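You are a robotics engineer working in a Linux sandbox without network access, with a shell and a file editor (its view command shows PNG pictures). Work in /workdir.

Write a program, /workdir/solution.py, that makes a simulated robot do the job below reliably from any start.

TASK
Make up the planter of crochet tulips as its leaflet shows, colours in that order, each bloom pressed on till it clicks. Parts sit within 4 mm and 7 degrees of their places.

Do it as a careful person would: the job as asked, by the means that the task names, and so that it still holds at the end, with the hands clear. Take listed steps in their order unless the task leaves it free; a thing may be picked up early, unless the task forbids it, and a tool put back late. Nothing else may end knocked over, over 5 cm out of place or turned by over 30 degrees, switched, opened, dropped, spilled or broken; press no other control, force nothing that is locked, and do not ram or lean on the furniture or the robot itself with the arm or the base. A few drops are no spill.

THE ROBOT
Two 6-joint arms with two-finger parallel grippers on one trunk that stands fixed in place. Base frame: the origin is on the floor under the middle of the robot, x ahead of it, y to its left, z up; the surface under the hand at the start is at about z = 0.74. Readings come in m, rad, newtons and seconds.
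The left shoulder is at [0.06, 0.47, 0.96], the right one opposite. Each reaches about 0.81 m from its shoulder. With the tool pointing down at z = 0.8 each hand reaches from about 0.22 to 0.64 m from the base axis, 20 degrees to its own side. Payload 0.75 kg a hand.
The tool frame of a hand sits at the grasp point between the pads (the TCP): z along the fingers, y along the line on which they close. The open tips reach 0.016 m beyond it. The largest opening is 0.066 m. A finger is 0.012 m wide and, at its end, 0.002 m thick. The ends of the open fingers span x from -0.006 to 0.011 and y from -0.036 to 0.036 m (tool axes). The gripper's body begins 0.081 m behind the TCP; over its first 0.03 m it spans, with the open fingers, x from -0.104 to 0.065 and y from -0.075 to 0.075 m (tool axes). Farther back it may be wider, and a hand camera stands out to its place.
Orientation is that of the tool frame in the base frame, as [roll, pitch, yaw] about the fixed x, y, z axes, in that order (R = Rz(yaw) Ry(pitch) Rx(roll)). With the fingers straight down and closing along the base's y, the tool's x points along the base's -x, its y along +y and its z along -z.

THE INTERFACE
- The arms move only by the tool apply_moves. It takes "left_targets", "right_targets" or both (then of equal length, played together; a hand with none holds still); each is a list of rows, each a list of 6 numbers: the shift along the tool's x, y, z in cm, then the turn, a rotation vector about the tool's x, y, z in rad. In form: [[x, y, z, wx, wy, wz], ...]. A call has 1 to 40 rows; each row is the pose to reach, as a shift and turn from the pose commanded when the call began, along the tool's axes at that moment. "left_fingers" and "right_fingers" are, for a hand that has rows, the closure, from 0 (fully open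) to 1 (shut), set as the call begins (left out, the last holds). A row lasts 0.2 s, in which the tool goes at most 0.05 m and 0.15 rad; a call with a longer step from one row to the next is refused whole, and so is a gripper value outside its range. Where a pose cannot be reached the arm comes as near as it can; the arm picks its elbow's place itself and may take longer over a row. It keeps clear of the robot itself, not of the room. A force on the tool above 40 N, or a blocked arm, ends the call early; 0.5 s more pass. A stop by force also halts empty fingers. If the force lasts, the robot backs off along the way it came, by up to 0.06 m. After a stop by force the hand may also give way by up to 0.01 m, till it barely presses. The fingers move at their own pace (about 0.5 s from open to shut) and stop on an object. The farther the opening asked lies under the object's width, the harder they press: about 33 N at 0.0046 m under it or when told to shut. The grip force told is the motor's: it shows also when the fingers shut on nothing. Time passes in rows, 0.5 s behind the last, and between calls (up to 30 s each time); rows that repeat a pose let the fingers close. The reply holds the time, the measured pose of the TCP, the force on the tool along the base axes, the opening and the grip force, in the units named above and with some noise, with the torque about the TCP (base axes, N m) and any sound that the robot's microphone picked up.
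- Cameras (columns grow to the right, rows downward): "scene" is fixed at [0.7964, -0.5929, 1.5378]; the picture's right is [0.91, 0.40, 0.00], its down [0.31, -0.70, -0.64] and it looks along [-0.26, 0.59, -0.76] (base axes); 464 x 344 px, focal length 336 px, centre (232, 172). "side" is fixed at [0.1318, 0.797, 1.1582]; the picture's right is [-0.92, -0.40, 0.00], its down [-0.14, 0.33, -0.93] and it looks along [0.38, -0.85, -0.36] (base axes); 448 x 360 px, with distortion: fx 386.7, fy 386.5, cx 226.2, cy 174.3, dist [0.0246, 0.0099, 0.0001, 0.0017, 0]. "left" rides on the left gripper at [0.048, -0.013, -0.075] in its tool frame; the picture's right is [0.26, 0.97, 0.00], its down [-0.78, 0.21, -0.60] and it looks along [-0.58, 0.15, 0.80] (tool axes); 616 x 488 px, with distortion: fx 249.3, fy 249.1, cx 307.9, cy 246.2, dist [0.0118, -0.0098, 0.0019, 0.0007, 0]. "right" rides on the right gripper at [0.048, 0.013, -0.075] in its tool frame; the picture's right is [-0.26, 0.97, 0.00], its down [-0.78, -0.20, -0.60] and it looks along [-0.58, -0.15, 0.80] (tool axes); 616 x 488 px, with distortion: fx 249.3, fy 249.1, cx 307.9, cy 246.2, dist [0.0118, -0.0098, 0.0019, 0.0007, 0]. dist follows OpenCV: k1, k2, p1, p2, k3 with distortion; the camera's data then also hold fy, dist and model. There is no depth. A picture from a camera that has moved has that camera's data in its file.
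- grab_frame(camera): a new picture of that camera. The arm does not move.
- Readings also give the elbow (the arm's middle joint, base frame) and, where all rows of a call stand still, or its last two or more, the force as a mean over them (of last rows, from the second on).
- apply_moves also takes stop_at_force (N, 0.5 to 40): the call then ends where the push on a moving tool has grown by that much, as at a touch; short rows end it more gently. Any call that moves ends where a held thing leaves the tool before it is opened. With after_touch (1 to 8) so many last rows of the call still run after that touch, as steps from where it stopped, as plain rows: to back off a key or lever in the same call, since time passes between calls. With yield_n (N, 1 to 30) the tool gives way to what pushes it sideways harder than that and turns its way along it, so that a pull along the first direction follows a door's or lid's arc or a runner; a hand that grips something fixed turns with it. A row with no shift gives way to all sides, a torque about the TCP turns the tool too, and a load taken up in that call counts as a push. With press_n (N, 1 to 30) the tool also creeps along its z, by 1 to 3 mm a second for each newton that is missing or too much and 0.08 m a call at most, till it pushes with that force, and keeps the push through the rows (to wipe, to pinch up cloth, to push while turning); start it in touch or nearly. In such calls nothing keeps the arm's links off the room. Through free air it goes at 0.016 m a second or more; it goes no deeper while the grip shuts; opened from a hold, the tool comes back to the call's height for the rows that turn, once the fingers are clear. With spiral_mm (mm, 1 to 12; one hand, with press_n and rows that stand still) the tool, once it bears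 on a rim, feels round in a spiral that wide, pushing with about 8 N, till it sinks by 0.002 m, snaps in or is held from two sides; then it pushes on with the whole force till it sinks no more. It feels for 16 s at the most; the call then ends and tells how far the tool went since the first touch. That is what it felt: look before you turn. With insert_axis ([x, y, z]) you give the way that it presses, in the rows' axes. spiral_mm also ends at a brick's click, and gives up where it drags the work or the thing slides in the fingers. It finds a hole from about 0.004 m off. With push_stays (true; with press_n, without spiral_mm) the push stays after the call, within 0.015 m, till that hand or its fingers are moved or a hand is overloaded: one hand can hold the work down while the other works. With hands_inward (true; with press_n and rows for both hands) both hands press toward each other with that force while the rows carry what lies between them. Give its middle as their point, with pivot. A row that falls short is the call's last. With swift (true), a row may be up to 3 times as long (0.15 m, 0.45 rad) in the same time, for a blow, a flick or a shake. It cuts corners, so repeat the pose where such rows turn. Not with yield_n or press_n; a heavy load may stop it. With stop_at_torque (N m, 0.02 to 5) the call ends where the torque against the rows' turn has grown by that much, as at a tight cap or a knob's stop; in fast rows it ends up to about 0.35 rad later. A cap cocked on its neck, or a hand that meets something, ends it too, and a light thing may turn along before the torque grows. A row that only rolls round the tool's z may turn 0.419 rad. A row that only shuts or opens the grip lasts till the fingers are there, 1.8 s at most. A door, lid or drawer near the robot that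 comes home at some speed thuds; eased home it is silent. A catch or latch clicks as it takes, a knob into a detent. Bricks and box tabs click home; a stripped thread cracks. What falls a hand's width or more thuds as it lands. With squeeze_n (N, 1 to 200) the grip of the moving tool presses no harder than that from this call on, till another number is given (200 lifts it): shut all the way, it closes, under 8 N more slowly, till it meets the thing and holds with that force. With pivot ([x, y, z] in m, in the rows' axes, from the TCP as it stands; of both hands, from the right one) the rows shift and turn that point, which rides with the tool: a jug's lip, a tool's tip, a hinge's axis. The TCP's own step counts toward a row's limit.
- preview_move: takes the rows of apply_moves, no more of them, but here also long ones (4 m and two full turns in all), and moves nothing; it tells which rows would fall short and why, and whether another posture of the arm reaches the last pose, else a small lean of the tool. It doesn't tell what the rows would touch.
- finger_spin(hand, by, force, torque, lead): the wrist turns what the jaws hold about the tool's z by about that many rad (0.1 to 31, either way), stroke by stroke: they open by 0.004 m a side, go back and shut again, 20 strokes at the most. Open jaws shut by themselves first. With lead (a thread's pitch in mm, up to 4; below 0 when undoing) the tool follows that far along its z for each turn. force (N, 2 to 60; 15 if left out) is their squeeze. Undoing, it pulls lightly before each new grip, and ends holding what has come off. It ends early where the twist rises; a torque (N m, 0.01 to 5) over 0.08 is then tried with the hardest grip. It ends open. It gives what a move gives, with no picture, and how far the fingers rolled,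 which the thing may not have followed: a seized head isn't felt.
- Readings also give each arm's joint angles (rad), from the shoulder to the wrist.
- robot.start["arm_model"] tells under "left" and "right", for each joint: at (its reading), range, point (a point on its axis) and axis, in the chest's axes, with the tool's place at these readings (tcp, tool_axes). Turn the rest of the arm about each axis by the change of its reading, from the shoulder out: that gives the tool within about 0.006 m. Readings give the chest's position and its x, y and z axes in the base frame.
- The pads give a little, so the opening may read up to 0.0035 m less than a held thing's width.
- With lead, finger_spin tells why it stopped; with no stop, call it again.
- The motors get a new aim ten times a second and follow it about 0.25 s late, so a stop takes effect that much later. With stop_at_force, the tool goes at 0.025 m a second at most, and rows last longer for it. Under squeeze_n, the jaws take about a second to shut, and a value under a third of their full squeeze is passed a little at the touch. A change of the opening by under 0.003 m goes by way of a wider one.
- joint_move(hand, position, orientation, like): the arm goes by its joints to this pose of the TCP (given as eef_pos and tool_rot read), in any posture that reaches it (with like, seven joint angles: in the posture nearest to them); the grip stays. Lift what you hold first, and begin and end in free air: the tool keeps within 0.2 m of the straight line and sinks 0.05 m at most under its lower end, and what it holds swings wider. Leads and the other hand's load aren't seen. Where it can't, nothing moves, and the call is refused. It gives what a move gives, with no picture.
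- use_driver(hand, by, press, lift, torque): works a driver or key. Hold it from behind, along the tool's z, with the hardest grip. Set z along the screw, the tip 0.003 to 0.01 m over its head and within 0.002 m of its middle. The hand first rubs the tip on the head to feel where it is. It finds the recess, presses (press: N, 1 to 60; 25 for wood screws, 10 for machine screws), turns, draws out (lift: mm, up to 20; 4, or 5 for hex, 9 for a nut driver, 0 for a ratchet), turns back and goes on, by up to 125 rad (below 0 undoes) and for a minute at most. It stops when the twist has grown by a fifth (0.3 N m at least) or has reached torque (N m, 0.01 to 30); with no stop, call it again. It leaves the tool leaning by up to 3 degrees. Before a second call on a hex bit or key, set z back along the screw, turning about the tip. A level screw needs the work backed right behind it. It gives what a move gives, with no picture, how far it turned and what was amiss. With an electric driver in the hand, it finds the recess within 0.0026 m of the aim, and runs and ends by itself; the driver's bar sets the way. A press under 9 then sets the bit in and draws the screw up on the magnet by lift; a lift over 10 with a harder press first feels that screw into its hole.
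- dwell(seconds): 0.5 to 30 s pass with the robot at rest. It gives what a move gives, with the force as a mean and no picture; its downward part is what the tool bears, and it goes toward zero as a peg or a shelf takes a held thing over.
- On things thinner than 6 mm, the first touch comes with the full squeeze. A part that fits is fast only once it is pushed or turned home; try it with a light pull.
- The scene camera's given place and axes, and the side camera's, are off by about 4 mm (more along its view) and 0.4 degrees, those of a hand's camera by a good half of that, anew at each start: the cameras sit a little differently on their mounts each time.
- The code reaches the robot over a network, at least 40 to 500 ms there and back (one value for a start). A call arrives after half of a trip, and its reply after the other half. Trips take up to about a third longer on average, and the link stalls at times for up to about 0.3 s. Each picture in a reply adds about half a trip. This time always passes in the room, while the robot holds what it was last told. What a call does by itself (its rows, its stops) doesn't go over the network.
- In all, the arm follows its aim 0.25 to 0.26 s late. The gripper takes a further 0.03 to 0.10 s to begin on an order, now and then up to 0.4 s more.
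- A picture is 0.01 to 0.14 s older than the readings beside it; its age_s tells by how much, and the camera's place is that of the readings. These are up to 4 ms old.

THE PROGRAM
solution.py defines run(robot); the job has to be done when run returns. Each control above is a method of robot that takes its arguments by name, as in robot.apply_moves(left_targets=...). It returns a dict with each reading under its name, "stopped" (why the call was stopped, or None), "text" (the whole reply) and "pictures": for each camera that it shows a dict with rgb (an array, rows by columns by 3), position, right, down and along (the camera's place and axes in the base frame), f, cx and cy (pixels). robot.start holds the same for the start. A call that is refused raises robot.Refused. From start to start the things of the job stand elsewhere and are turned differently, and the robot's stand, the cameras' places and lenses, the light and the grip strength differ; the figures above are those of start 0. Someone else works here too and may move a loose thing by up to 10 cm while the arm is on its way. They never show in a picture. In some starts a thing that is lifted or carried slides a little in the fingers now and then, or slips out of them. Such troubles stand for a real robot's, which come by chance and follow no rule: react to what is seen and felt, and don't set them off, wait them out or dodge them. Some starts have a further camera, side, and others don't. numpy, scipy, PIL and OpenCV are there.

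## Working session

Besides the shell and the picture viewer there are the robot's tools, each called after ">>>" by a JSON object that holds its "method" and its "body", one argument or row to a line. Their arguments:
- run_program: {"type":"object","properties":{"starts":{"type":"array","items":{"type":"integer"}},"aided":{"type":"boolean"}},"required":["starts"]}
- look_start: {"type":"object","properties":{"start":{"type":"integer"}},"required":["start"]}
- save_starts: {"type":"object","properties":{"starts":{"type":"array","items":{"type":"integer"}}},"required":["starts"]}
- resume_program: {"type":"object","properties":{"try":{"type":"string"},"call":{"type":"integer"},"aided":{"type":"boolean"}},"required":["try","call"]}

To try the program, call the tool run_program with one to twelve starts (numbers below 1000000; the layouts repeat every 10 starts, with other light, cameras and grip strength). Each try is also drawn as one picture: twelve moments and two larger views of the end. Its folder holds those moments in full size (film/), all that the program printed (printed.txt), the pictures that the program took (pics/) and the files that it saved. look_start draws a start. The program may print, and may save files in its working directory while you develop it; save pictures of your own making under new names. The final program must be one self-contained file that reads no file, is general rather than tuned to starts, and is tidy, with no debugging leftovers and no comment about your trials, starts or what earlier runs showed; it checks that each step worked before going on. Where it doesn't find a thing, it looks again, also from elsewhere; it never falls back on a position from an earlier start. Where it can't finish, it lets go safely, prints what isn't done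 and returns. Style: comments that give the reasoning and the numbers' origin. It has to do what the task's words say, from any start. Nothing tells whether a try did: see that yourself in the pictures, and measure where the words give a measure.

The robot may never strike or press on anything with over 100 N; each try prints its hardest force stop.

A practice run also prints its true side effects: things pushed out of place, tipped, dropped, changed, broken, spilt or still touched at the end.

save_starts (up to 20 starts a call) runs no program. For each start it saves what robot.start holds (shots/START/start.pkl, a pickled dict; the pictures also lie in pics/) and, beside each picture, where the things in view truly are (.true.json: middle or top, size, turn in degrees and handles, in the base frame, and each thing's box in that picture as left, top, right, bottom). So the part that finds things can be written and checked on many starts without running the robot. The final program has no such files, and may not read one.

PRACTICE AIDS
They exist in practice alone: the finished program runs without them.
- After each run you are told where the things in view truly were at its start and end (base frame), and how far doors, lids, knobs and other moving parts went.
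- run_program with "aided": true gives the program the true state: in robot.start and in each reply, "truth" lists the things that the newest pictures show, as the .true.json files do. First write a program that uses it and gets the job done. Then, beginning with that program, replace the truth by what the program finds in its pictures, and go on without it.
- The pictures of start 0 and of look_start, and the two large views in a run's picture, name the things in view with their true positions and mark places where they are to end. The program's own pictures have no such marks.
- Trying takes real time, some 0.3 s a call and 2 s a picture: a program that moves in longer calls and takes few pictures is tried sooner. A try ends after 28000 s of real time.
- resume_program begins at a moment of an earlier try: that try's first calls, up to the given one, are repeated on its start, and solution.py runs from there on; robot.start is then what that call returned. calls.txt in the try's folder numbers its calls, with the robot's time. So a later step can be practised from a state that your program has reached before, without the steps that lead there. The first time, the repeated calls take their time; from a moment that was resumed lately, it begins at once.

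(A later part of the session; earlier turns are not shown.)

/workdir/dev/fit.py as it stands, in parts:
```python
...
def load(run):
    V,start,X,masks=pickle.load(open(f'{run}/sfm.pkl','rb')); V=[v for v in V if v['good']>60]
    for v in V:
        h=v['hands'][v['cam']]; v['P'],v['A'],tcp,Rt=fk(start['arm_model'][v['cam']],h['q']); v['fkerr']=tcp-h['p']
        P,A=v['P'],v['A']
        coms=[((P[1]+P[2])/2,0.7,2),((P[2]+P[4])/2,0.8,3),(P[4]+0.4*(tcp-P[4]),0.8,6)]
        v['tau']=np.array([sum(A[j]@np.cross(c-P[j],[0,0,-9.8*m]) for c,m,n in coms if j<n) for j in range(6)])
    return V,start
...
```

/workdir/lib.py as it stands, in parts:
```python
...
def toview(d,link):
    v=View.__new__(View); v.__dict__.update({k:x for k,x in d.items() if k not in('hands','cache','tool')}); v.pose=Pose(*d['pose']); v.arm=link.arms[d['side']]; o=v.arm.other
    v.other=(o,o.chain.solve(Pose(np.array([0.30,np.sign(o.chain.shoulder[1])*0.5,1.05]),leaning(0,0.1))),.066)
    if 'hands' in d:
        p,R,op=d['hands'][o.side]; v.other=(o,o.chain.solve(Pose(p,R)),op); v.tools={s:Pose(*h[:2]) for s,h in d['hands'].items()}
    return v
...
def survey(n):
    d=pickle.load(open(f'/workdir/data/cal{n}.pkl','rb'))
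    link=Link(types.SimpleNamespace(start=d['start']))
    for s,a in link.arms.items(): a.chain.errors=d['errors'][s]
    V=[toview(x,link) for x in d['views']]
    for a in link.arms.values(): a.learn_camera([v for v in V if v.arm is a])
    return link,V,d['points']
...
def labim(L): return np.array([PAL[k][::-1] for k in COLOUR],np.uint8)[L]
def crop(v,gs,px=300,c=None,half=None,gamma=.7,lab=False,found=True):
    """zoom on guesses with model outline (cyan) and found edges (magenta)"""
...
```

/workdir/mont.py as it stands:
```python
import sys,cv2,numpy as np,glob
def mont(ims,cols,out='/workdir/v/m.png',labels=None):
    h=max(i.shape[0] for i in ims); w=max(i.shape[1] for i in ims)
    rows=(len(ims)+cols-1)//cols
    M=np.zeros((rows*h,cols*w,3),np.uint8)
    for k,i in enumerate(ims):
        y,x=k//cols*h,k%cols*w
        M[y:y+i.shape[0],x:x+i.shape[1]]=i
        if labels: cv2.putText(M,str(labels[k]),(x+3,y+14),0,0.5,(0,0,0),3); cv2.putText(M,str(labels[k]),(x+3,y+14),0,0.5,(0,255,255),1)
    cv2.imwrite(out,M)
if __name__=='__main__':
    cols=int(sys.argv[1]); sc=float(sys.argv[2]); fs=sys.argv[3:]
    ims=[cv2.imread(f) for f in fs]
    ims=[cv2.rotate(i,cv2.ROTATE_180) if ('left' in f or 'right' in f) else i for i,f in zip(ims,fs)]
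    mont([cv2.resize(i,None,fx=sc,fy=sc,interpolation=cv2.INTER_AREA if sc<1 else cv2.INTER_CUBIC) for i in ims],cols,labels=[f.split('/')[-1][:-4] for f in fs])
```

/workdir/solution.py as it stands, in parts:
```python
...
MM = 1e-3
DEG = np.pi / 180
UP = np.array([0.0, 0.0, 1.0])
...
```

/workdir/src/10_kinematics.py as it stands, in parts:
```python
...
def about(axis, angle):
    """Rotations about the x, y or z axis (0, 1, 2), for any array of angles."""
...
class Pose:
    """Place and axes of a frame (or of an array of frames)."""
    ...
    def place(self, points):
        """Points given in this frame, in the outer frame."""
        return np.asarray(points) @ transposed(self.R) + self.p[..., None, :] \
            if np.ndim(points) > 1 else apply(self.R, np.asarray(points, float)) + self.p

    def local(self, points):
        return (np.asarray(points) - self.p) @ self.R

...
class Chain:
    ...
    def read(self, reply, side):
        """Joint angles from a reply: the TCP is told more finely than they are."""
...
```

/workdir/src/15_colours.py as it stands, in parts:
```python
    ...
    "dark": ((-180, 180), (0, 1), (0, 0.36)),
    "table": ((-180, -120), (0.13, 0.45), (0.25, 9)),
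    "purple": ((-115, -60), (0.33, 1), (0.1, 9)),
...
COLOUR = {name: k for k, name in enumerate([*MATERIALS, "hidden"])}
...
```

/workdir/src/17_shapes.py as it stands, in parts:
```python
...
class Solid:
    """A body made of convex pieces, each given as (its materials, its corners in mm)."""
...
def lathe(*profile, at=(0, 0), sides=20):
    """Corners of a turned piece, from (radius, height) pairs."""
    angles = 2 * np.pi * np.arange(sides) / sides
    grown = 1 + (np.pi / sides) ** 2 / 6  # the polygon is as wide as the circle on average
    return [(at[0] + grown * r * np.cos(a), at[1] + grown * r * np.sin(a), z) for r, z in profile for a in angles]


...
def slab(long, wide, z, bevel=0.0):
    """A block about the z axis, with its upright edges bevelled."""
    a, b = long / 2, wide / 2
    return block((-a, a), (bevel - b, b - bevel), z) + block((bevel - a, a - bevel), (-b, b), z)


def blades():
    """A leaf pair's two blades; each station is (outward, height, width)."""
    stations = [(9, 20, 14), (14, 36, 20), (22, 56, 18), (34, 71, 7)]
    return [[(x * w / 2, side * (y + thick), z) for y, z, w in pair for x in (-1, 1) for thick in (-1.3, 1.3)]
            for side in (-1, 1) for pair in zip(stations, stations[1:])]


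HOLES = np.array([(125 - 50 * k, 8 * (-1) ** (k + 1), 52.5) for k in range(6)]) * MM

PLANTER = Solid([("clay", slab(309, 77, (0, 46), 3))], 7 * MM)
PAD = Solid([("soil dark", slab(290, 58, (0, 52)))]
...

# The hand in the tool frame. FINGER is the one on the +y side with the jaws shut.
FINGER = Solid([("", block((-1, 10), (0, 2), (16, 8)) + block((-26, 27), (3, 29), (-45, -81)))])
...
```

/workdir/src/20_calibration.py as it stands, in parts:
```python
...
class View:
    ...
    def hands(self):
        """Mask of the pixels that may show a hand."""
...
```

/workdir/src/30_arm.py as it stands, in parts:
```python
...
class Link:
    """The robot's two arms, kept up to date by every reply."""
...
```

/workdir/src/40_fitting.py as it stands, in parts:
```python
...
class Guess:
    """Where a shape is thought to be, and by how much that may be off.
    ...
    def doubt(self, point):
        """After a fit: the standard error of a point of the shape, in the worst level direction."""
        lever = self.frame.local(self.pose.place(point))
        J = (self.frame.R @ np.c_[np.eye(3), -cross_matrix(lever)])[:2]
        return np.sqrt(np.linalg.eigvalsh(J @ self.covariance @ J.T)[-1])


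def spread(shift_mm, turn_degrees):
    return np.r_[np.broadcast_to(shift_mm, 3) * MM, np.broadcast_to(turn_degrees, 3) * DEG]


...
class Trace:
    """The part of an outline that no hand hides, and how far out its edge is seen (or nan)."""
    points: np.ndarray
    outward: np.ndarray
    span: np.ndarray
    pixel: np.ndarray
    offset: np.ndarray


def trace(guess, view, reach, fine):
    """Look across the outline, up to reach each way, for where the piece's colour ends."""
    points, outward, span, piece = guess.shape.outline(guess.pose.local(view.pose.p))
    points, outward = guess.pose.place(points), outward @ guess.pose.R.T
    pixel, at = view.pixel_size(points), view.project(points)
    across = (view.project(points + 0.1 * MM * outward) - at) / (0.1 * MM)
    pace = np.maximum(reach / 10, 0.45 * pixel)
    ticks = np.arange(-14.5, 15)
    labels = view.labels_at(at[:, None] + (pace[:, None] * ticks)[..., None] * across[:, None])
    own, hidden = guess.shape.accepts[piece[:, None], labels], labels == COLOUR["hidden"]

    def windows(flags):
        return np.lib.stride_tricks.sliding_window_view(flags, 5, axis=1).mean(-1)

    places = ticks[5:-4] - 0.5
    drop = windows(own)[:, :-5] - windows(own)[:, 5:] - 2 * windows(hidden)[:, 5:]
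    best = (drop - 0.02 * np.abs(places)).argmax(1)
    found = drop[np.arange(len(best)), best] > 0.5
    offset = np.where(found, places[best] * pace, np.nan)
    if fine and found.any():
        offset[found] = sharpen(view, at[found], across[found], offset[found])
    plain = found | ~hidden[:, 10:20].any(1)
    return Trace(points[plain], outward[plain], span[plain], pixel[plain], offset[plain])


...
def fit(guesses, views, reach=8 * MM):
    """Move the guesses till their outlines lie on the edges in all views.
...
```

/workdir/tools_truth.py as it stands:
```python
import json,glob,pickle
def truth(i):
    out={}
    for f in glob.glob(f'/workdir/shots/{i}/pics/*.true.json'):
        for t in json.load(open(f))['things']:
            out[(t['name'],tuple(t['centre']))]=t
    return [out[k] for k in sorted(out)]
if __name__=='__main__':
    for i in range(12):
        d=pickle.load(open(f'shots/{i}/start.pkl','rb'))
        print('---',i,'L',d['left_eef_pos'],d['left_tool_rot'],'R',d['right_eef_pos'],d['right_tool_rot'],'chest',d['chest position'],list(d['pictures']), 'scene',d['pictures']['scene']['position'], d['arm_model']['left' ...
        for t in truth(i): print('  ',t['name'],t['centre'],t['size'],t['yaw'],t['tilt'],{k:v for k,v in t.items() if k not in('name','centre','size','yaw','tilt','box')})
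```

View /workdir/v/m.png

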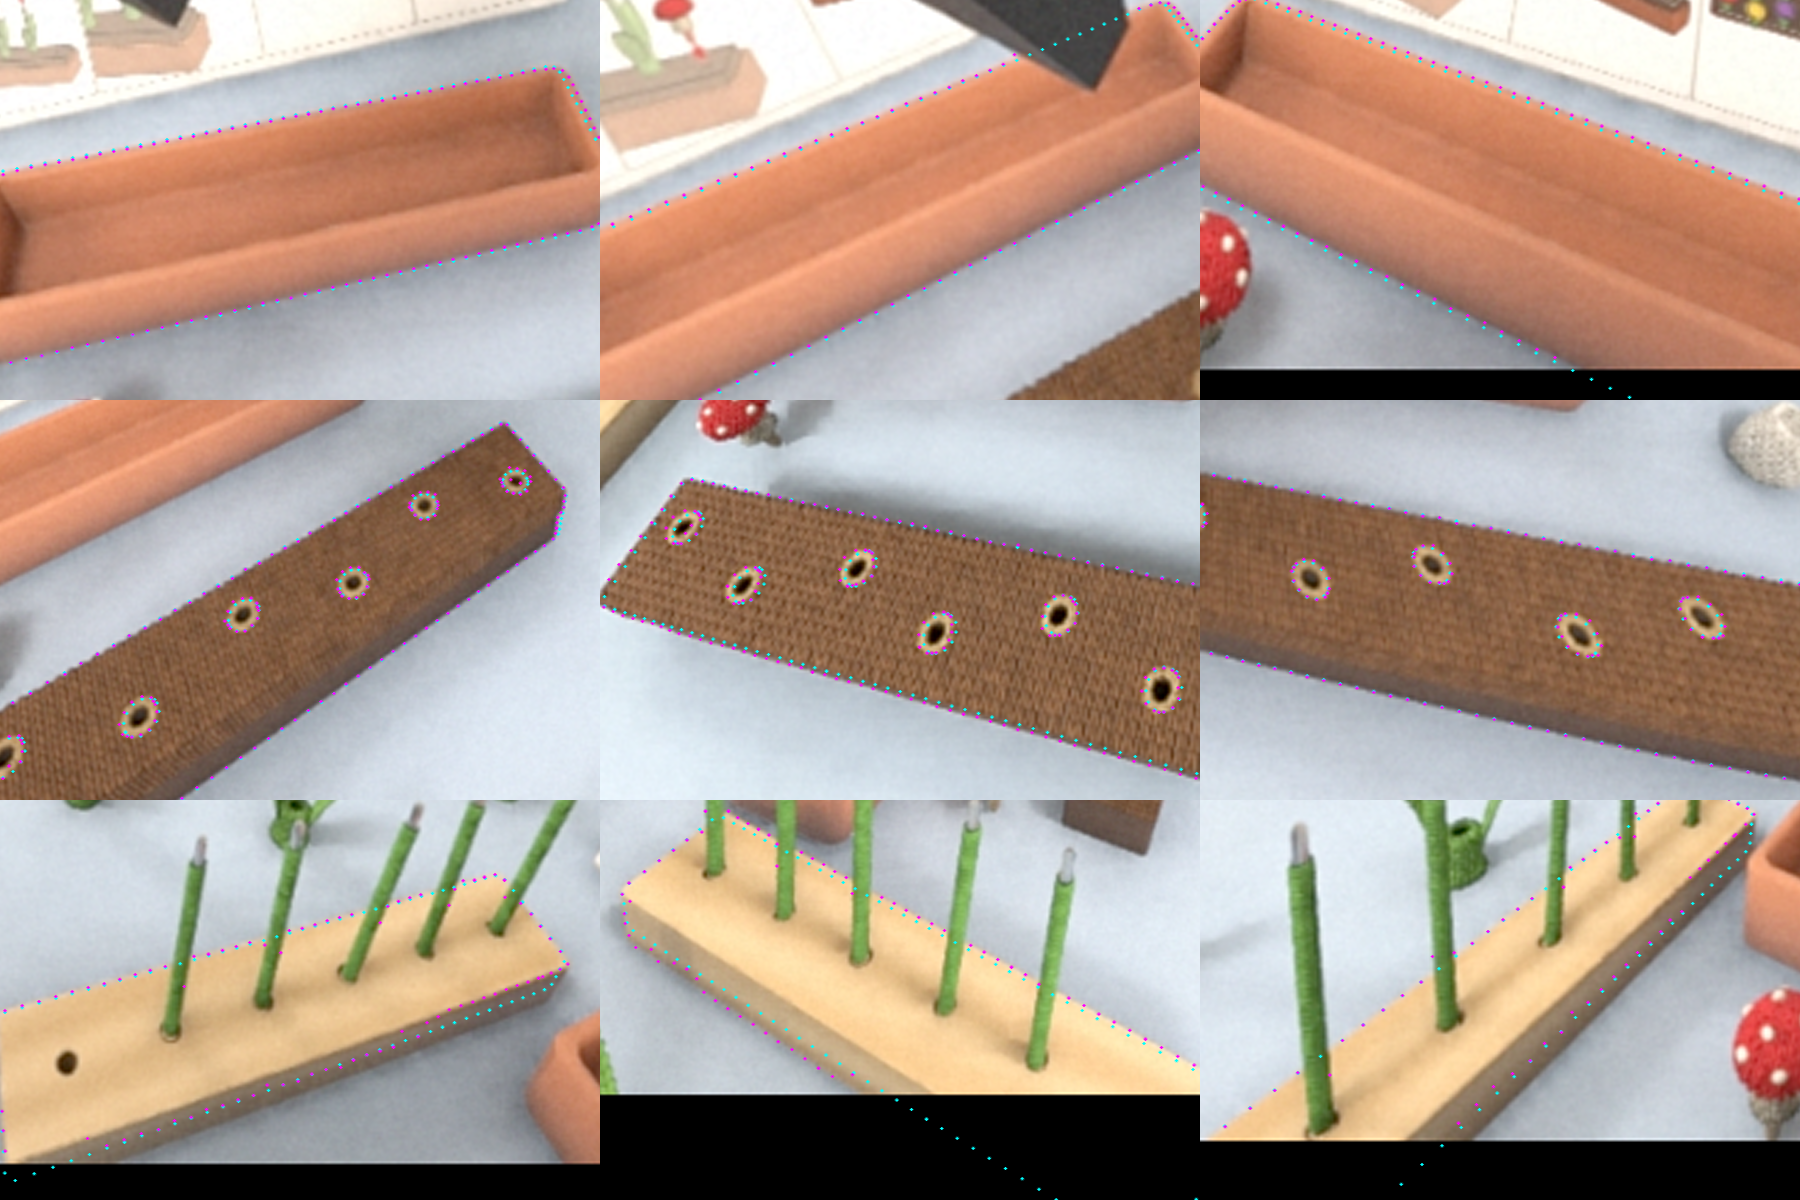

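```bash
cd /workdir && python3 - <<'EOF'
s=open('src/40_fitting.py').read()
s=s.replace('''    pixel: np.ndarray
    offset''','''    piece: np.ndarray
    pixel: np.ndarray
    offset''').replace('span[plain], pixel[plain]','span[plain], piece[plain], pixel[plain]')
open('src/40_fitting.py','w').write(s)
EOF
cat > dev/shapefit.py <<'EOF'
exec(open('/workdir/lib.py').read())
def bl(st,th): return [[(x*w/2,side*(y+t),z) for y,z,w in pair for x in(-1,1) for t in(-th,th)] for side in(-1,1) for pair in zip(st,st[1:])]
M={
'planter':(lambda p:[("clay",slab(p[0]-2*p[5],p[1]-2*p[5],(0,),p[4])+slab(p[0],p[1],(p[3],p[2]-p[3]),p[4])+slab(p[0]-2*p[3],p[1]-2*p[3],(p[2],),p[4]))],[309,77,46,1.5,3,1.5],[2,2,.1,2,2,2],7),
'pad':(lambda p:[("soil dark",slab(p[0],p[1],(0,40))),("soil dark",slab(p[2],p[3],(40,p[4])))]+[("wood",lathe((p[6],p[5]-.2),(p[6],p[5]),at=(h[0]/MM*p[7]/125,h[1]/MM*p[8]/8),sides=12)) for h in HOLES],[290,58,291,60,52,52.6,7.2,125,8],[.2,.2,2,2,2,1,1,.1,1],7),
'rack':(lambda p:[("wood other soil dark white",slab(p[0],p[1],(0,p[2]),2))],[262,48,28],[20,20,20],7),
'stem':(lambda p:[("wood",lathe((1.75,0),(3.25,7),(3.25,22),sides=12)),("green",lathe((p[0],22),(p[0],123),sides=12)),("",lathe((1.8,123),(1.8,135),sides=8))],[3.25],[1],2.5),
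'leaf':(lambda p:[("green",c) for c in [lathe((p[0],0),(p[0],p[1])),lathe((p[2],p[1]),(p[2],p[3]))]+bl([(p[4],20,p[5]),(p[6],36,p[7]),(p[8],56,p[9]),(p[10],p[11],p[12])],p[13])],[12,5,9,28,9,14,14,20,22,18,34,71,7,1.3],[1,1,1,2,2,3,2,3,2,3,2,1,3,1],2.5),
'toad':(lambda p:[("wood",lathe((1.75,0),(3,6),(3,20),sides=12)),("white",lathe((p[0],20),(p[1],39))),("red",lathe((p[2],39),(p[3],43),(p[4],50),(p[5],56),(p[6],59)))],[10,8.5,16,17,15,9,3],[1,1,1,1,1,1,1],2.5),
'red':(lambda p:[("green",lathe((10,0),(12.5,4))),("red",lathe((p[0],4),(p[1],12),(p[2],22),(p[3],33),(p[4],p[5])))],[12.5,15.8,17,16,14,40],[1,1,1,1,1,1],2.5),
}
D={n:(survey(n)[1],pickle.load(open(f'data/poses{n}.pkl','rb'))) for n in (1,3,4,6,9,10)}
for name in sys.argv[1:]:
    f,p0,sg,spc=M[name]; p0=np.array(p0,float); p=p0.copy(); sg=np.array(sg,float)
    inst=[(n,Pose(*x)) for n in D for x in D[n][1][name][:2]]
    for it in range(4):
        sh=Solid(f(p),spc*MM); rows=[]; ag=[]
        for k,(n,pose) in enumerate(inst):
            g=Guess(sh,pose,spread(5,[4,4,1] if name=='stem' else [.3,.3,5])); fit([g],D[n][0],5*MM); inst[k]=(n,g.pose); ag.append(g.agreement)
            for v in D[n][0]:
                e=trace(g,v,(5 if it<2 and name=='rack' else 2)*MM,True); ok=np.isfinite(e.offset); o=e.outward[ok]@g.pose.R
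                rows.append(np.c_[o,(o*g.pose.local(e.points[ok])).sum(1)+e.offset[ok],e.piece[ok],np.full(ok.sum(),k),np.sqrt(e.span[ok]/(4*MM))/np.hypot(.5*e.pixel[ok],.4*MM)])
        R=np.vstack(rows); pc=R[:,4].astype(int); kk=R[:,5].astype(int)
        def res(x):
            P=f(x[:len(p)]); t=x[len(p):].reshape(-1,3)*MM; h=np.zeros(len(R))
            for j,(_,c) in enumerate(P): h[pc==j]=(R[pc==j,:3]@np.array(c).T*MM).max(1,initial=-9)
            return np.r_[(h+(R[:,:3]*t[kk]).sum(1)-R[:,3])*R[:,6],5*(x[:len(p)]-p0)/sg,t.ravel()/MM/3]
        r=least_squares(lambda x:(lambda r:np.r_[np.sign(r[:len(R)])*np.sqrt(np.log1p(r[:len(R)]**2)),r[len(R):]])(res(x)),np.r_[p,np.zeros(3*len(inst))],max_nfev=8); p=r.x[:len(p)]
        if it in(0,3): print(name,p.round(1),'agree',np.mean(ag).round(2),'mad',np.median(np.abs(res(r.x)[:len(R)]/R[:,6]))/MM,flush=True)
EOF
export OMP_NUM_THREADS=1 OPENBLAS_NUM_THREADS=1; python3 dev/shapefit.py planter pad rack > /tmp/a.txt & python3 dev/shapefit.py stem leaf toad red; wait; cat /tmp/a.txt
```

```text
stem [3.3] agree 0.49 mad 0.32667117525404493
stem [3.3] agree 0.49 mad 0.3256383835796223
leaf [11.9  4.6  9.  24.5  9.  12.7 13.6 18.2 21.8 15.9 33.4 70.8  5.6  0.9] agree 0.83 mad 0.4757548183256582
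leaf [12.   4.5  9.2 24.3  9.4 12.5 13.5 18.4 21.6 16.  33.3 71.   6.   0.9] agree 0.86 mad 0.4350138145543976
toad [ 9.7  8.1 15.2 16.8 15.   8.7  2.7] agree 0.64 mad 0.7329264039337718
toad [ 9.7  8.2 15.3 16.8 15.1  8.6  2.7] agree 0.65 mad 0.7518427872161664
red [12.5 16.2 17.  15.9 13.8 40.2] agree 0.8 mad 0.3806159466352918
red [12.6 16.3 17.1 15.9 13.8 40.1] agree 0.81 mad 0.37335500482547823
planter [306.2  74.1  46.    1.2   3.7   0.4] agree 0.83 mad 0.5499383243761091
planter [307.   75.1  46.    2.4   4.5   0.8] agree 0.9 mad 0.4388001362074928
pad [289.7  58.1 289.7  58.6  48.5  51.6   7.5 125.    7.8] agree 0.75 mad 0.639604384299974
pad [289.8  57.7 289.1  57.8  48.3  50.3   7.9 125.    7.9] agree 0.83 mad 0.48660569834307194
rack [260.   49.5  29.7] agree 0.68 mad 0.4879499631844087
rack [259.7  49.6  29.6] agree 0.72 mad 0.4510795289019501
```

```bash
cd /workdir && python3 - <<'EOF'
s=open('dev/shapefit.py').read()
s=s.replace("""'rack':""","""'planter':(lambda p:[("clay",slab(309-2*p[0],77-2*p[0],(0,),p[2])+slab(309,77,(p[0],46-p[1]),p[2])+slab(309-2*p[1],77-2*p[1],(46,),p[2]))],[3,3,4],[2,2,2],7),
'pad':(lambda p:[("soil dark",slab(290-2*p[0],58-2*p[0],(0,))+slab(290,58,(4,p[1]-2))+slab(290-2*p[2],58-2*p[2],(p[1],)))]+[("wood",lathe((p[3],52.3),(p[3],52.5),at=h/MM,sides=12)) for h in HOLES],[1,51.5,1,7.5],[2,2,2,1],7),
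'rack':""")
open('dev/shapefit.py','w').write(s)
EOF
export OMP_NUM_THREADS=1 OPENBLAS_NUM_THREADS=1; python3 dev/shapefit.py planter & python3 dev/shapefit.py pad; wait
cat > dev/z.py <<'EOF'
exec(open('/workdir/lib.py').read())
def link0():
    link=Link(types.SimpleNamespace(start=pickle.load(open('/workdir/shots/0/start.pkl','rb'))))
    c=pickle.load(open('/workdir/dev/cal0.pkl','rb')); print(type(c), c.keys() if isinstance(c,dict) else '') if 0 else 0
    return link,c
EOF
python3 -c "
exec(open('dev/z.py').read())
l,c=link0(); print(type(c)); print({k:type(v) for k,v in c.items()} if isinstance(c,dict) else [type(x) for x in c])"; grep -n "cal" dev/h.py | head
```

```text
planter [2.8 3.1 6.5] agree 0.87 mad 0.566531130176108
pad [ 1.2 52.   1.7  7.9] agree 0.83 mad 0.496884967483055
planter [4.2 2.5 6.5] agree 0.9 mad 0.45434752387882305
pad [ 1.7 52.3  1.7  7.9] agree 0.84 mad 0.49520785403704
<class 'dict'>
{'err': <class 'dict'>, 'anchor': <class 'tuple'>}
7:    c=pickle.load(open(f'/workdir/dev/cal{n}.pkl','rb'))
42:_call=Link.call
44:    r=_call(self,name,**k); s=sounds(r)
47:Link.call=_logged
```

```bash
cd /workdir && python3 - <<'EOF'
s=open('src/17_shapes.py').read()
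a=s.index('PLANTER ='); b=s.index('# The hand in')
s=s[:a]+'''PLANTER = Solid([("clay", slab(301, 69, (0,), 6) + slab(309, 77, (4, 43.5), 6.5) + slab(304, 72, (46,), 6))], 7 * MM)
PAD = Solid([("soil dark", slab(287, 55, (0, 52.3)) + slab(290, 58, (4, 50)))]
            + [("wood", lathe((7.7, 52.3), (7.7, 52.5), at=hole / MM, sides=12)) for hole in HOLES], 7 * MM)
EYELET = Solid([("wood", lathe((7.5, -0.2), (7.5, 0)))])
RACK = Solid([("wood other soil dark white", slab(260, 50, (0, 30), 2))], 7 * MM)
STEM = Solid([("wood", lathe((1.75, 0), (3.25, 7), (3.25, 22), sides=12)),
              ("green", lathe((3.3, 22), (3.3, 123), sides=12)),
              ("", lathe((1.8, 123), (1.8, 135), sides=8))])
LEAVES = Solid([("green", corners)
                for corners in [lathe((12, 0), (12, 4.5)), lathe((9.2, 4.5), (9.2, 25))] + blades()])
TOADSTOOL = Solid([("wood", lathe((1.75, 0), (3, 6), (3, 20), sides=12)),
                   ("white", lathe((9.7, 20), (8.2, 39))),
                   ("red", lathe((15.3, 39), (16.8, 43), (15.1, 50), (8.6, 56), (2.7, 59)))])
BLOOMS = {colour: Solid([("green", lathe((10, 0), (12.5, 4))),
                         (colour, lathe((12.6, 4), (16.3, 12), (17.1, 22), (15.9, 33), (13.8, 40)))])
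          for colour in ("red", "yellow", "purple", "white", "pink")}

'''+s[b:]
s=s.replace('[(9, 20, 14), (14, 36, 20), (22, 56, 18), (34, 71, 7)]','[(9.4, 20, 12.5), (13.5, 36, 18.4), (21.6, 56, 16), (33.3, 71, 6)]').replace('(-1.3, 1.3)','(-1, 1)')
open('src/17_shapes.py','w').write(s)
EOF
cat > dev/z.py <<'EOF'
exec(open('/workdir/lib.py').read())
def link0():
    link=Link(types.SimpleNamespace(start=pickle.load(open('/workdir/shots/0/start.pkl','rb'))))
    c=pickle.load(open('/workdir/dev/cal0.pkl','rb'))
    for s,a in link.arms.items(): a.chain.errors=c['err'][s]; a.chain.anchor=Pose(*c['anchor']); a.grey=np.array([33.,32,31])
    return link
L0=link0()
def shots(run): return [toview(s,L0) for s in pickle.load(open(glob.glob(f'/workdir/runs/{run}*')[0]+'/shots.pkl','rb'))]
for s,i in (('left',0),('right',3)):
    v=shots('030')[i]; L0.arms[s].grey=v.rgb[cv2.erode(v.hands.astype(np.uint8),np.ones((25,25))).astype(bool)&(v.rgb.max(2)<70)].mean(0)
def tilt(p): return np.arccos(p.R[2,2])/DEG
EOF
cat > /tmp/c9.py <<'EOF'
exec(open('/workdir/dev/z.py').read())
print([a.grey for a in L0.arms.values()])
ims=[]
def held(run,idx,side,shape,h,sp=spread(3,3),yaw=0,target=None,half=None):
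    S=shots(run); V=[S[i] for i in idx]; t=V[0].tools[side]; gp=t.place(np.array([2,0,7])*MM)
    hd=np.arctan2(t.R[1,2],t.R[0,2])
    g=Guess(shape,Pose(gp-UP*h*MM,about(2,hd+yaw)),sp,Pose(gp,t.R)); G=[g]+([target] if target else [])
    t0=time.time(); fit(G,V,6*MM)
    print(run,[(x.pose.p/MM,round(tilt(x.pose),1),round(x.agreement,2),round(x.doubt(np.zeros(3))/MM,2)) for x in G],round(time.time()-t0,2))
    for v in V: ims.extend([crop(v,G,450,half=half),crop(v,G,450,lab=True,half=half)])
held('022',[2,3],'left',STEM,54,half=.09)
held('026',[10,5],'left',LEAVES,14,yaw=np.pi/2)
held('030',[3,2],'right',BLOOMS['yellow'],24)
held('032',[0,1],'left',TOADSTOOL,43)
mont(ims,4)
EOF
python3 /tmp/c9.py
```

```text
[array([30.74, 32.16, 32.92]), array([30.83, 32.19, 32.94])]
022 [(array([590.34,  95.93, 812.93]), np.float64(3.1), np.float64(0.91), np.float64(0.39))] 0.11
026 [(array([400.33,  55.71, 955.07]), np.float64(3.5), np.float64(0.4), np.float64(0.53))] 0.1
030 [(array([576.94,   3.36, 887.4 ]), np.float64(1.5), np.float64(0.62), np.float64(0.81))] 0.1
032 [(array([565.27,  57.01, 807.86]), np.float64(1.1), np.float64(0.57), np.float64(0.75))] 0.1
```

View /workdir/v/m.png

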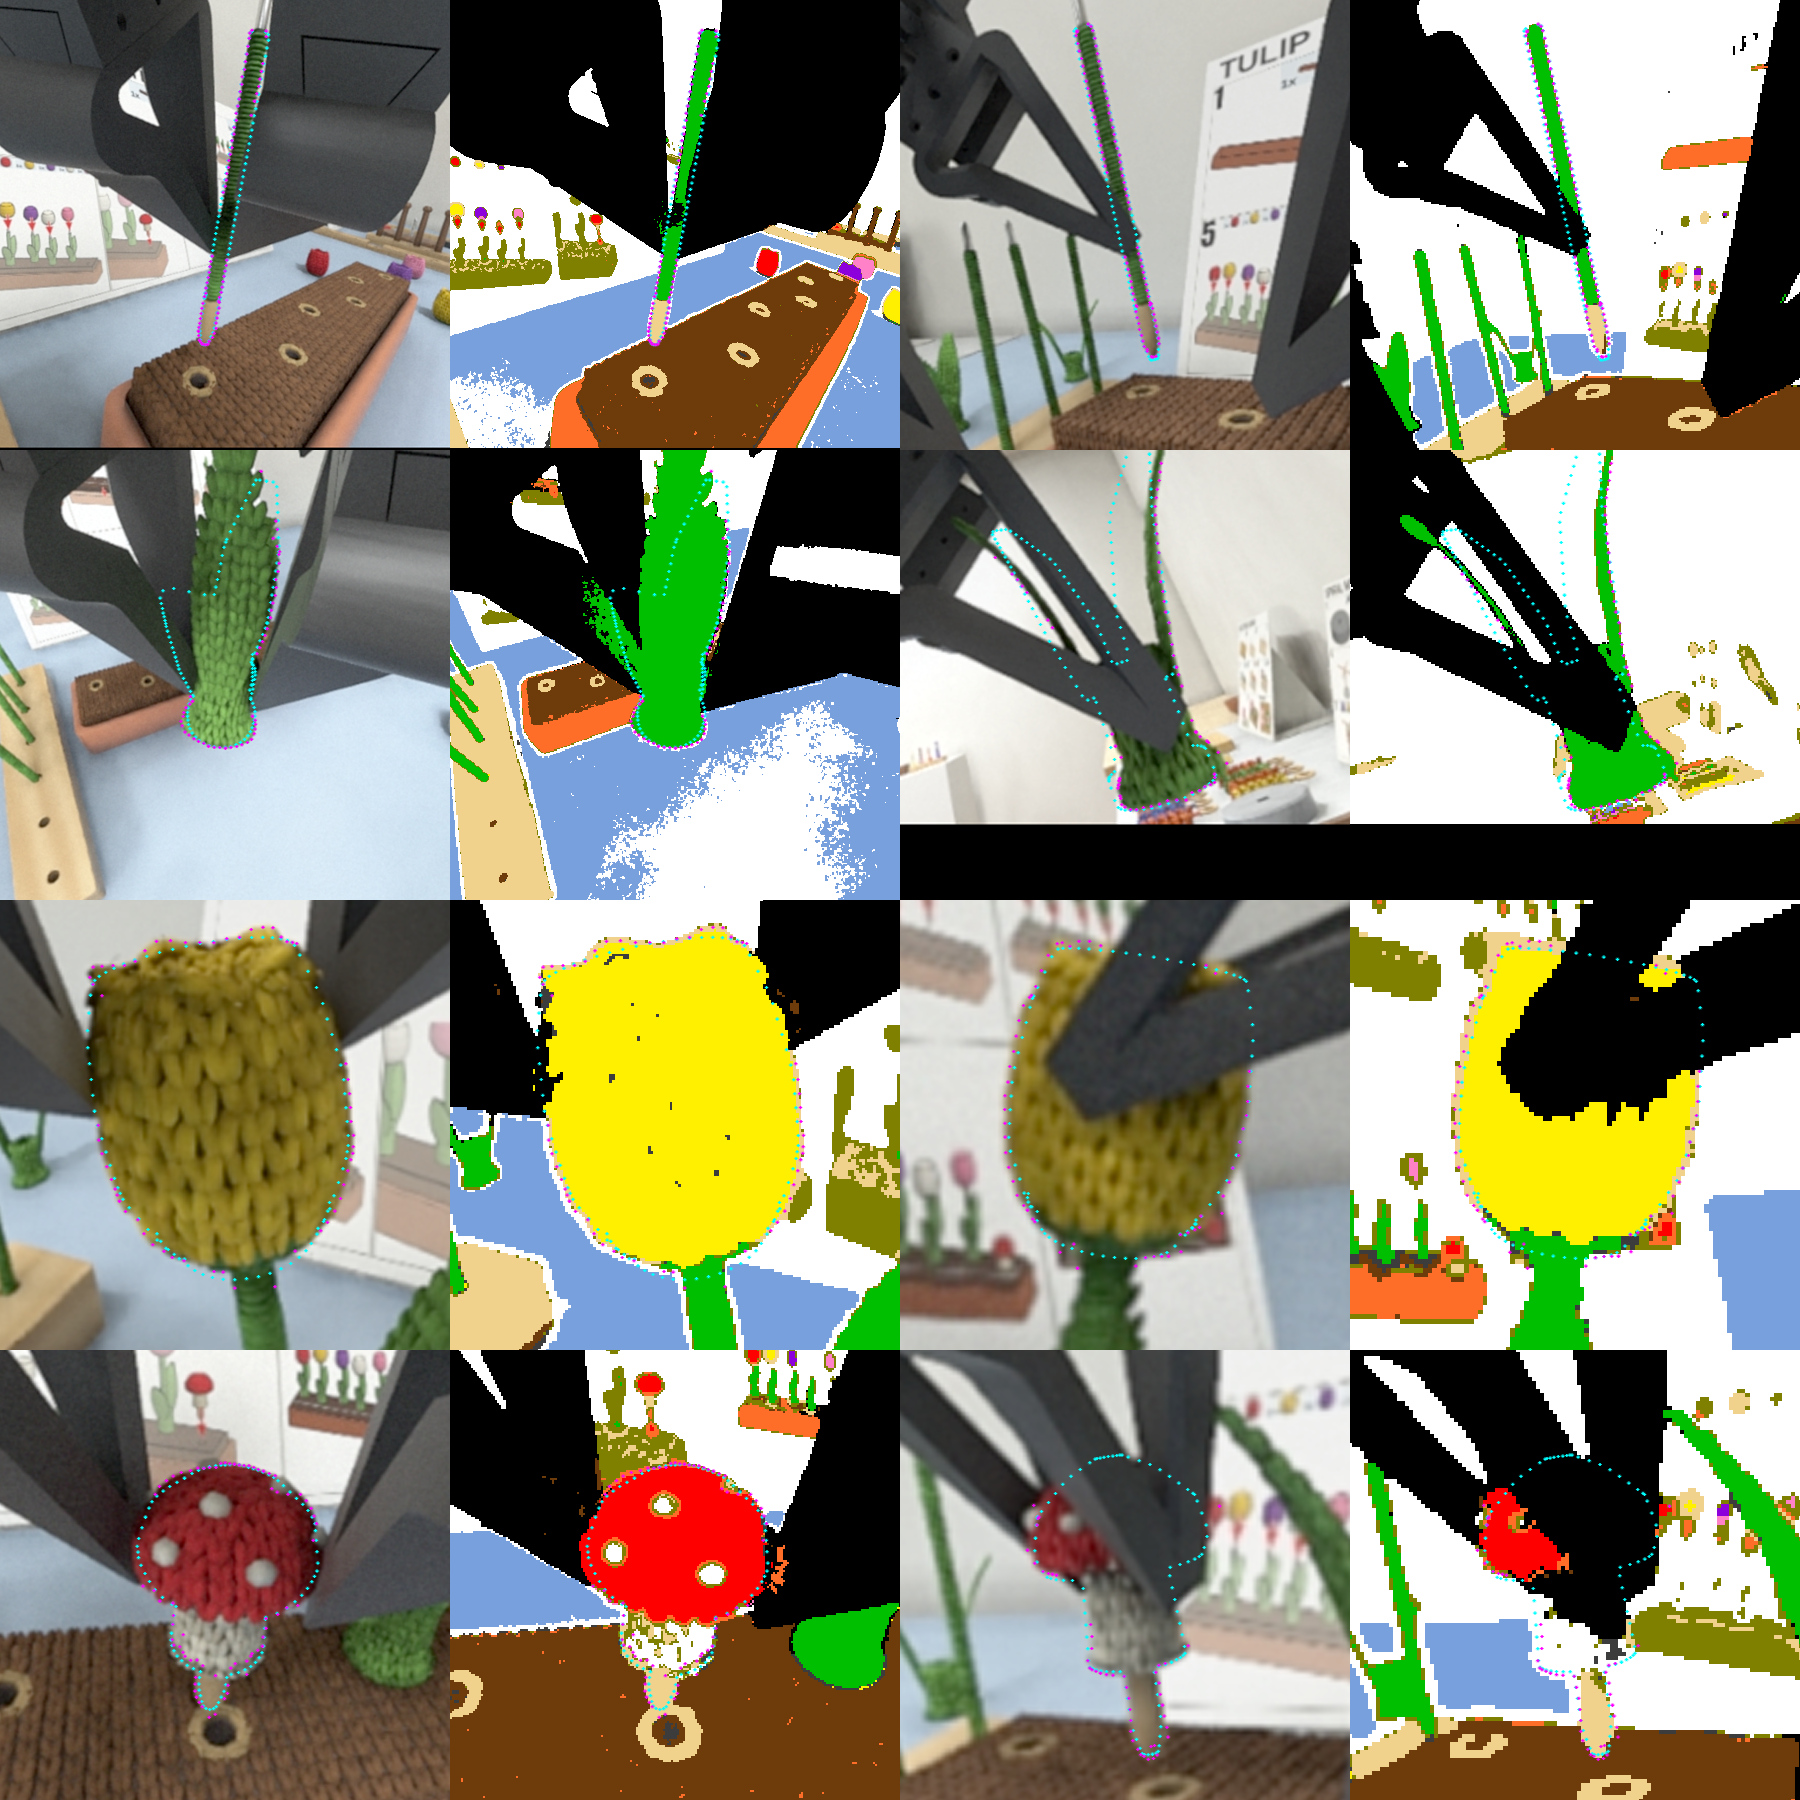

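```bash
cd /workdir && sed -i 's/"table": ((-180, -120), (0.13, 0.45)/"table": ((-180, -120), (0.1, 0.45)/' src/15_colours.py && sed -i 's/lathe((1.75, 0), (3, 6), (3, 20), sides=12)/lathe((1.75, 0), (3.25, 7), (3.25, 20), sides=12)/' src/17_shapes.py
cat > /tmp/d1.py <<'EOF'
exec(open('/workdir/lib.py').read())
ims=[]
for n in [1,2,3,4,5,6,7,8,9,10,12,17]:
    link,V,P=survey(n); out=[]
    for k,v in enumerate(V):
        L=v.labels
        ink=~np.isin(L,[COLOUR[c] for c in('white','table','hidden')])
        ink=ndimage.binary_fill_holes(cv2.morphologyEx(ink.astype(np.uint8),cv2.MORPH_CLOSE,np.ones((3,3))))
        cs,_=cv2.findContours(cv2.morphologyEx(ink.astype(np.uint8),cv2.MORPH_OPEN,np.ones((3,3))),cv2.RETR_EXTERNAL,cv2.CHAIN_APPROX_NONE)
        for c in cs:
            (x,y),(w,h),a=cv2.minAreaRect(c); w,h=max(w,h),min(w,h)
            if w>30 and 2.5<w/max(h,1)<7 and cv2.contourArea(c)>.72*w*h:
                m=cv2.drawContours(np.zeros(L.shape,np.uint8),[c],0,1,-1)>0
                if sum((L[m]==COLOUR[q]).sum()>3 for q in('red','yellow','purple','pink'))>=3: out.append((w,k,x,y))
    print(n,[(round(w),k) for w,k,_,_ in out])
    if out:
        w,k,x,y=max(out); s=360/w/1.25; M=np.array([[-s,0,180+s*x],[0,-s,90+s*y]])
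        ims+=[np.vstack([cv2.warpAffine(V[k].rgb[...,::-1],M,(360,180),flags=cv2.INTER_CUBIC),cv2.warpAffine(labim(V[k].labels),M,(360,180),flags=0)])]
mont(ims,4)
EOF
python3 /tmp/d1.py; grep -n "pad\|PAD" dev/e4.py dev/e5.py | head -20
```

```text
1 [(51, 5), (42, 6), (40, 7), (85, 8), (71, 18), (55, 21)]
2 [(70, 8), (62, 18)]
3 [(50, 5), (63, 8), (52, 18), (41, 19), (70, 21)]
4 [(50, 5), (41, 6), (61, 8), (51, 18)]
5 [(62, 8), (53, 15), (73, 16), (38, 17), (84, 18), (75, 20), (48, 21), (87, 22), (42, 23), (42, 25)]
6 [(61, 8), (56, 15), (78, 16), (56, 17), (79, 18), (72, 20), (49, 21), (43, 23), (43, 25)]
7 [(65, 15), (89, 16), (58, 17), (87, 18), (70, 20), (102, 22)]
8 [(68, 8), (43, 16), (56, 18), (43, 19), (50, 21)]
9 [(44, 5), (38, 6), (71, 8), (47, 16), (61, 18), (52, 21)]
10 [(69, 8), (54, 15), (77, 16), (50, 17), (72, 18), (72, 20), (45, 21), (40, 23), (41, 25)]
12 [(69, 8), (50, 16), (61, 18)]
17 [(65, 15), (90, 16), (59, 17), (86, 18), (60, 19), (76, 20), (47, 21), (105, 22)]
```

View /workdir/v/m.png

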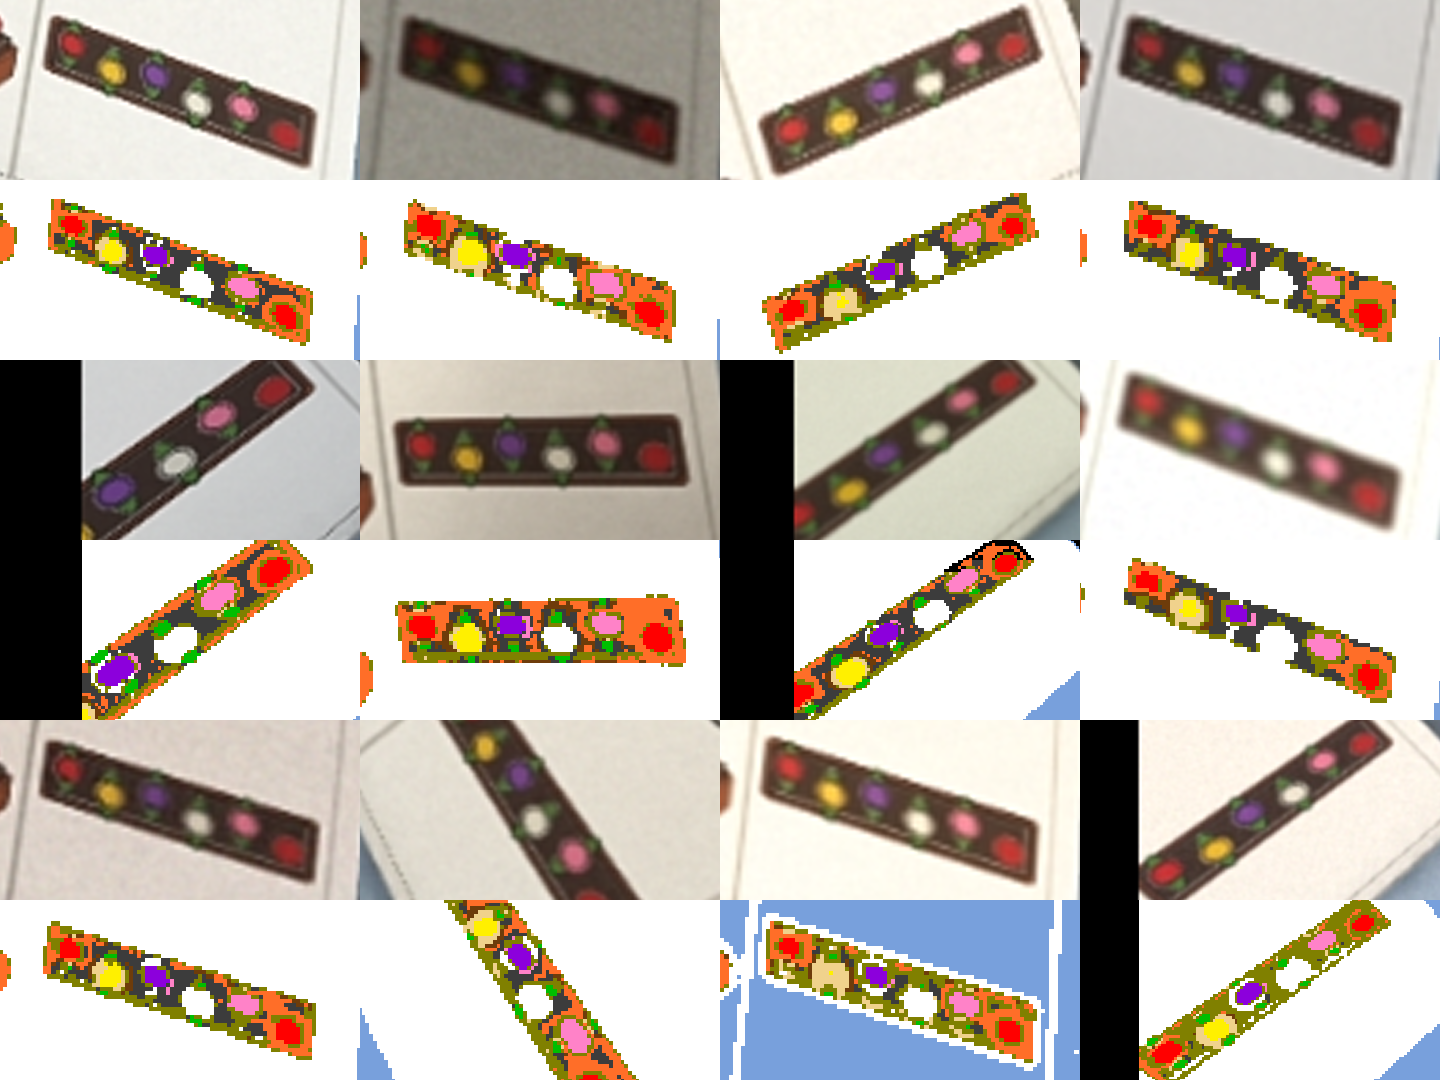

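```bash
cd /workdir && sed -n '/^def run/,$p' runs/016_start0/solution.py | head -60; sed -n '/^def run/,$p' runs/030_start0/solution.py | head -30; python3 -c "
exec(open('lib.py').read())
link,V,P=survey(3); print(link.arms['left'].chain.limits, link.arms['right'].chain.limits)"
```

```text
def run(robot):
    link,L,R=setup(robot)
    go(L,aimed(L,[0.53,0.25,0.99],np.array([0.53,-0.0,0.78])))
    pad=standing(0.449,-0.032,85*DEG); pl=standing(0.561,-0.029,86*DEG)
    G=P(-0.03,0,0.055,0,30)
    g=pad@G; go(R,g.shifted([0,0,0.06])); put(R,g)
    R.fingers(0,squeeze_n=30); st(R,'grip'); G=pad.inverse()@R.tool
    put(R,g.shifted([0,0,0.08]),tol=0)
    g=pl@G; put(R,g.shifted([0,0,0.08]),tol=0)
    for k in range(8):
        put(R,g.shifted([0,0,0.062]),tol=0,stride=0.006); put(R,g.shifted([0,0,0.050]),tol=0,stride=0.004,relax=False); e=err(R,g.shifted([0,0,.05])); print(e)
        if length(e[:2])<1 and abs(e[5])<3: break
    for h in (42,34,26):
        R.slide(np.array([0,0,-8*MM])); print(h,err(R,g.shifted([0,0,h*MM])),R.force)
    snap(L,'in'); tr(link,'pad','planter'); c=R.tool
    for d in ([1,0,0],[0,1,0]):
        d=pl.R@np.array(d,float)
        for s in (3,3,3,3,-3,-3,-3,-3,-3,-3,-3,-3,3,3,3,3):
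            r=R.slide(d*s*MM); print('%.1f'%((R.tool.p-g.p)@d/MM),end=' ')
        print()
    for k in range(10):
        r=R.slide(np.array([0,0,-6*MM])); flog(R,r); print(err(R,g),R.force)
        if R.force[2]>20: break
    snap(L,'in'); tr(link,'pad','planter')
    R.straight(R.tool); R.fingers(0.066); st(R,'open'); tr(link,'pad','planter')
    put(R,g.shifted([0,0,0.08]),tol=0); snap(L,'left'); snap(R); tr(link,'pad','planter')
def run(robot):
    link,L,R=setup(robot,home=False)
    G=Pose(*pickle.load(open('/workdir/dev/state4.pkl','rb'))); h=np.array([.575+0.001,.003+0.001,.900])
    g=Pose(h,about(2,45*DEG))@G.inverse(); put(R,g.shifted([0,0,0.015]),tol=0)
    bob(R,g.shifted([0,0,3*MM]),G.p,tol=0.7*MM); snap(L)
    R.slide(np.array([0,0,-6*MM]),stride=0.002); print((R.tool.place(G.p)-h)/MM,R.force); snap(L)
    press(R,g,G.p,20*MM,22,step=4*MM); snap(L); snap(R); tr(link,'bloom')
    R.send(R.aims(R.q,0)[None]); R.fingers(0.05); put(R,R.tool.shifted(-0.04*R.tool.R[:,2]),tol=0); snap(L); snap(R); tr(link,'bloom')
    go(R,P(0.40,-0.15,1.0,40,30)); go(L,P(0.38,0.25,1.0,-40,20))
    g=P(0.364,0.159,0.74+0.045,-50,25); g=g.shifted(-g.R@np.array([2,0,7])*MM)
    go(L,g.shifted([0,0,0.12])); L.fingers(0.055); put(L,g.shifted([0,0,0.04]),tol=0); snap(L)
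    c=np.array([0.364,0.159,0.77]); go(R,aimed(R,c+[-0.02,-0.17,0.08],c,30)); snap(R)
    put(L,g); snap(L,'at'); snap(R)
[[-3.05  3.05]
 [-1.82  1.22]
 [ 0.03  3.11]
 [-3.05  3.05]
 [-1.83  2.2 ]
 [-3.05  3.05]] [[-3.05  3.05]
 [-1.82  1.22]
 [ 0.03  3.11]
 [-3.05  3.05]
 [-1.83  2.2 ]
 [-3.05  3.05]]
```

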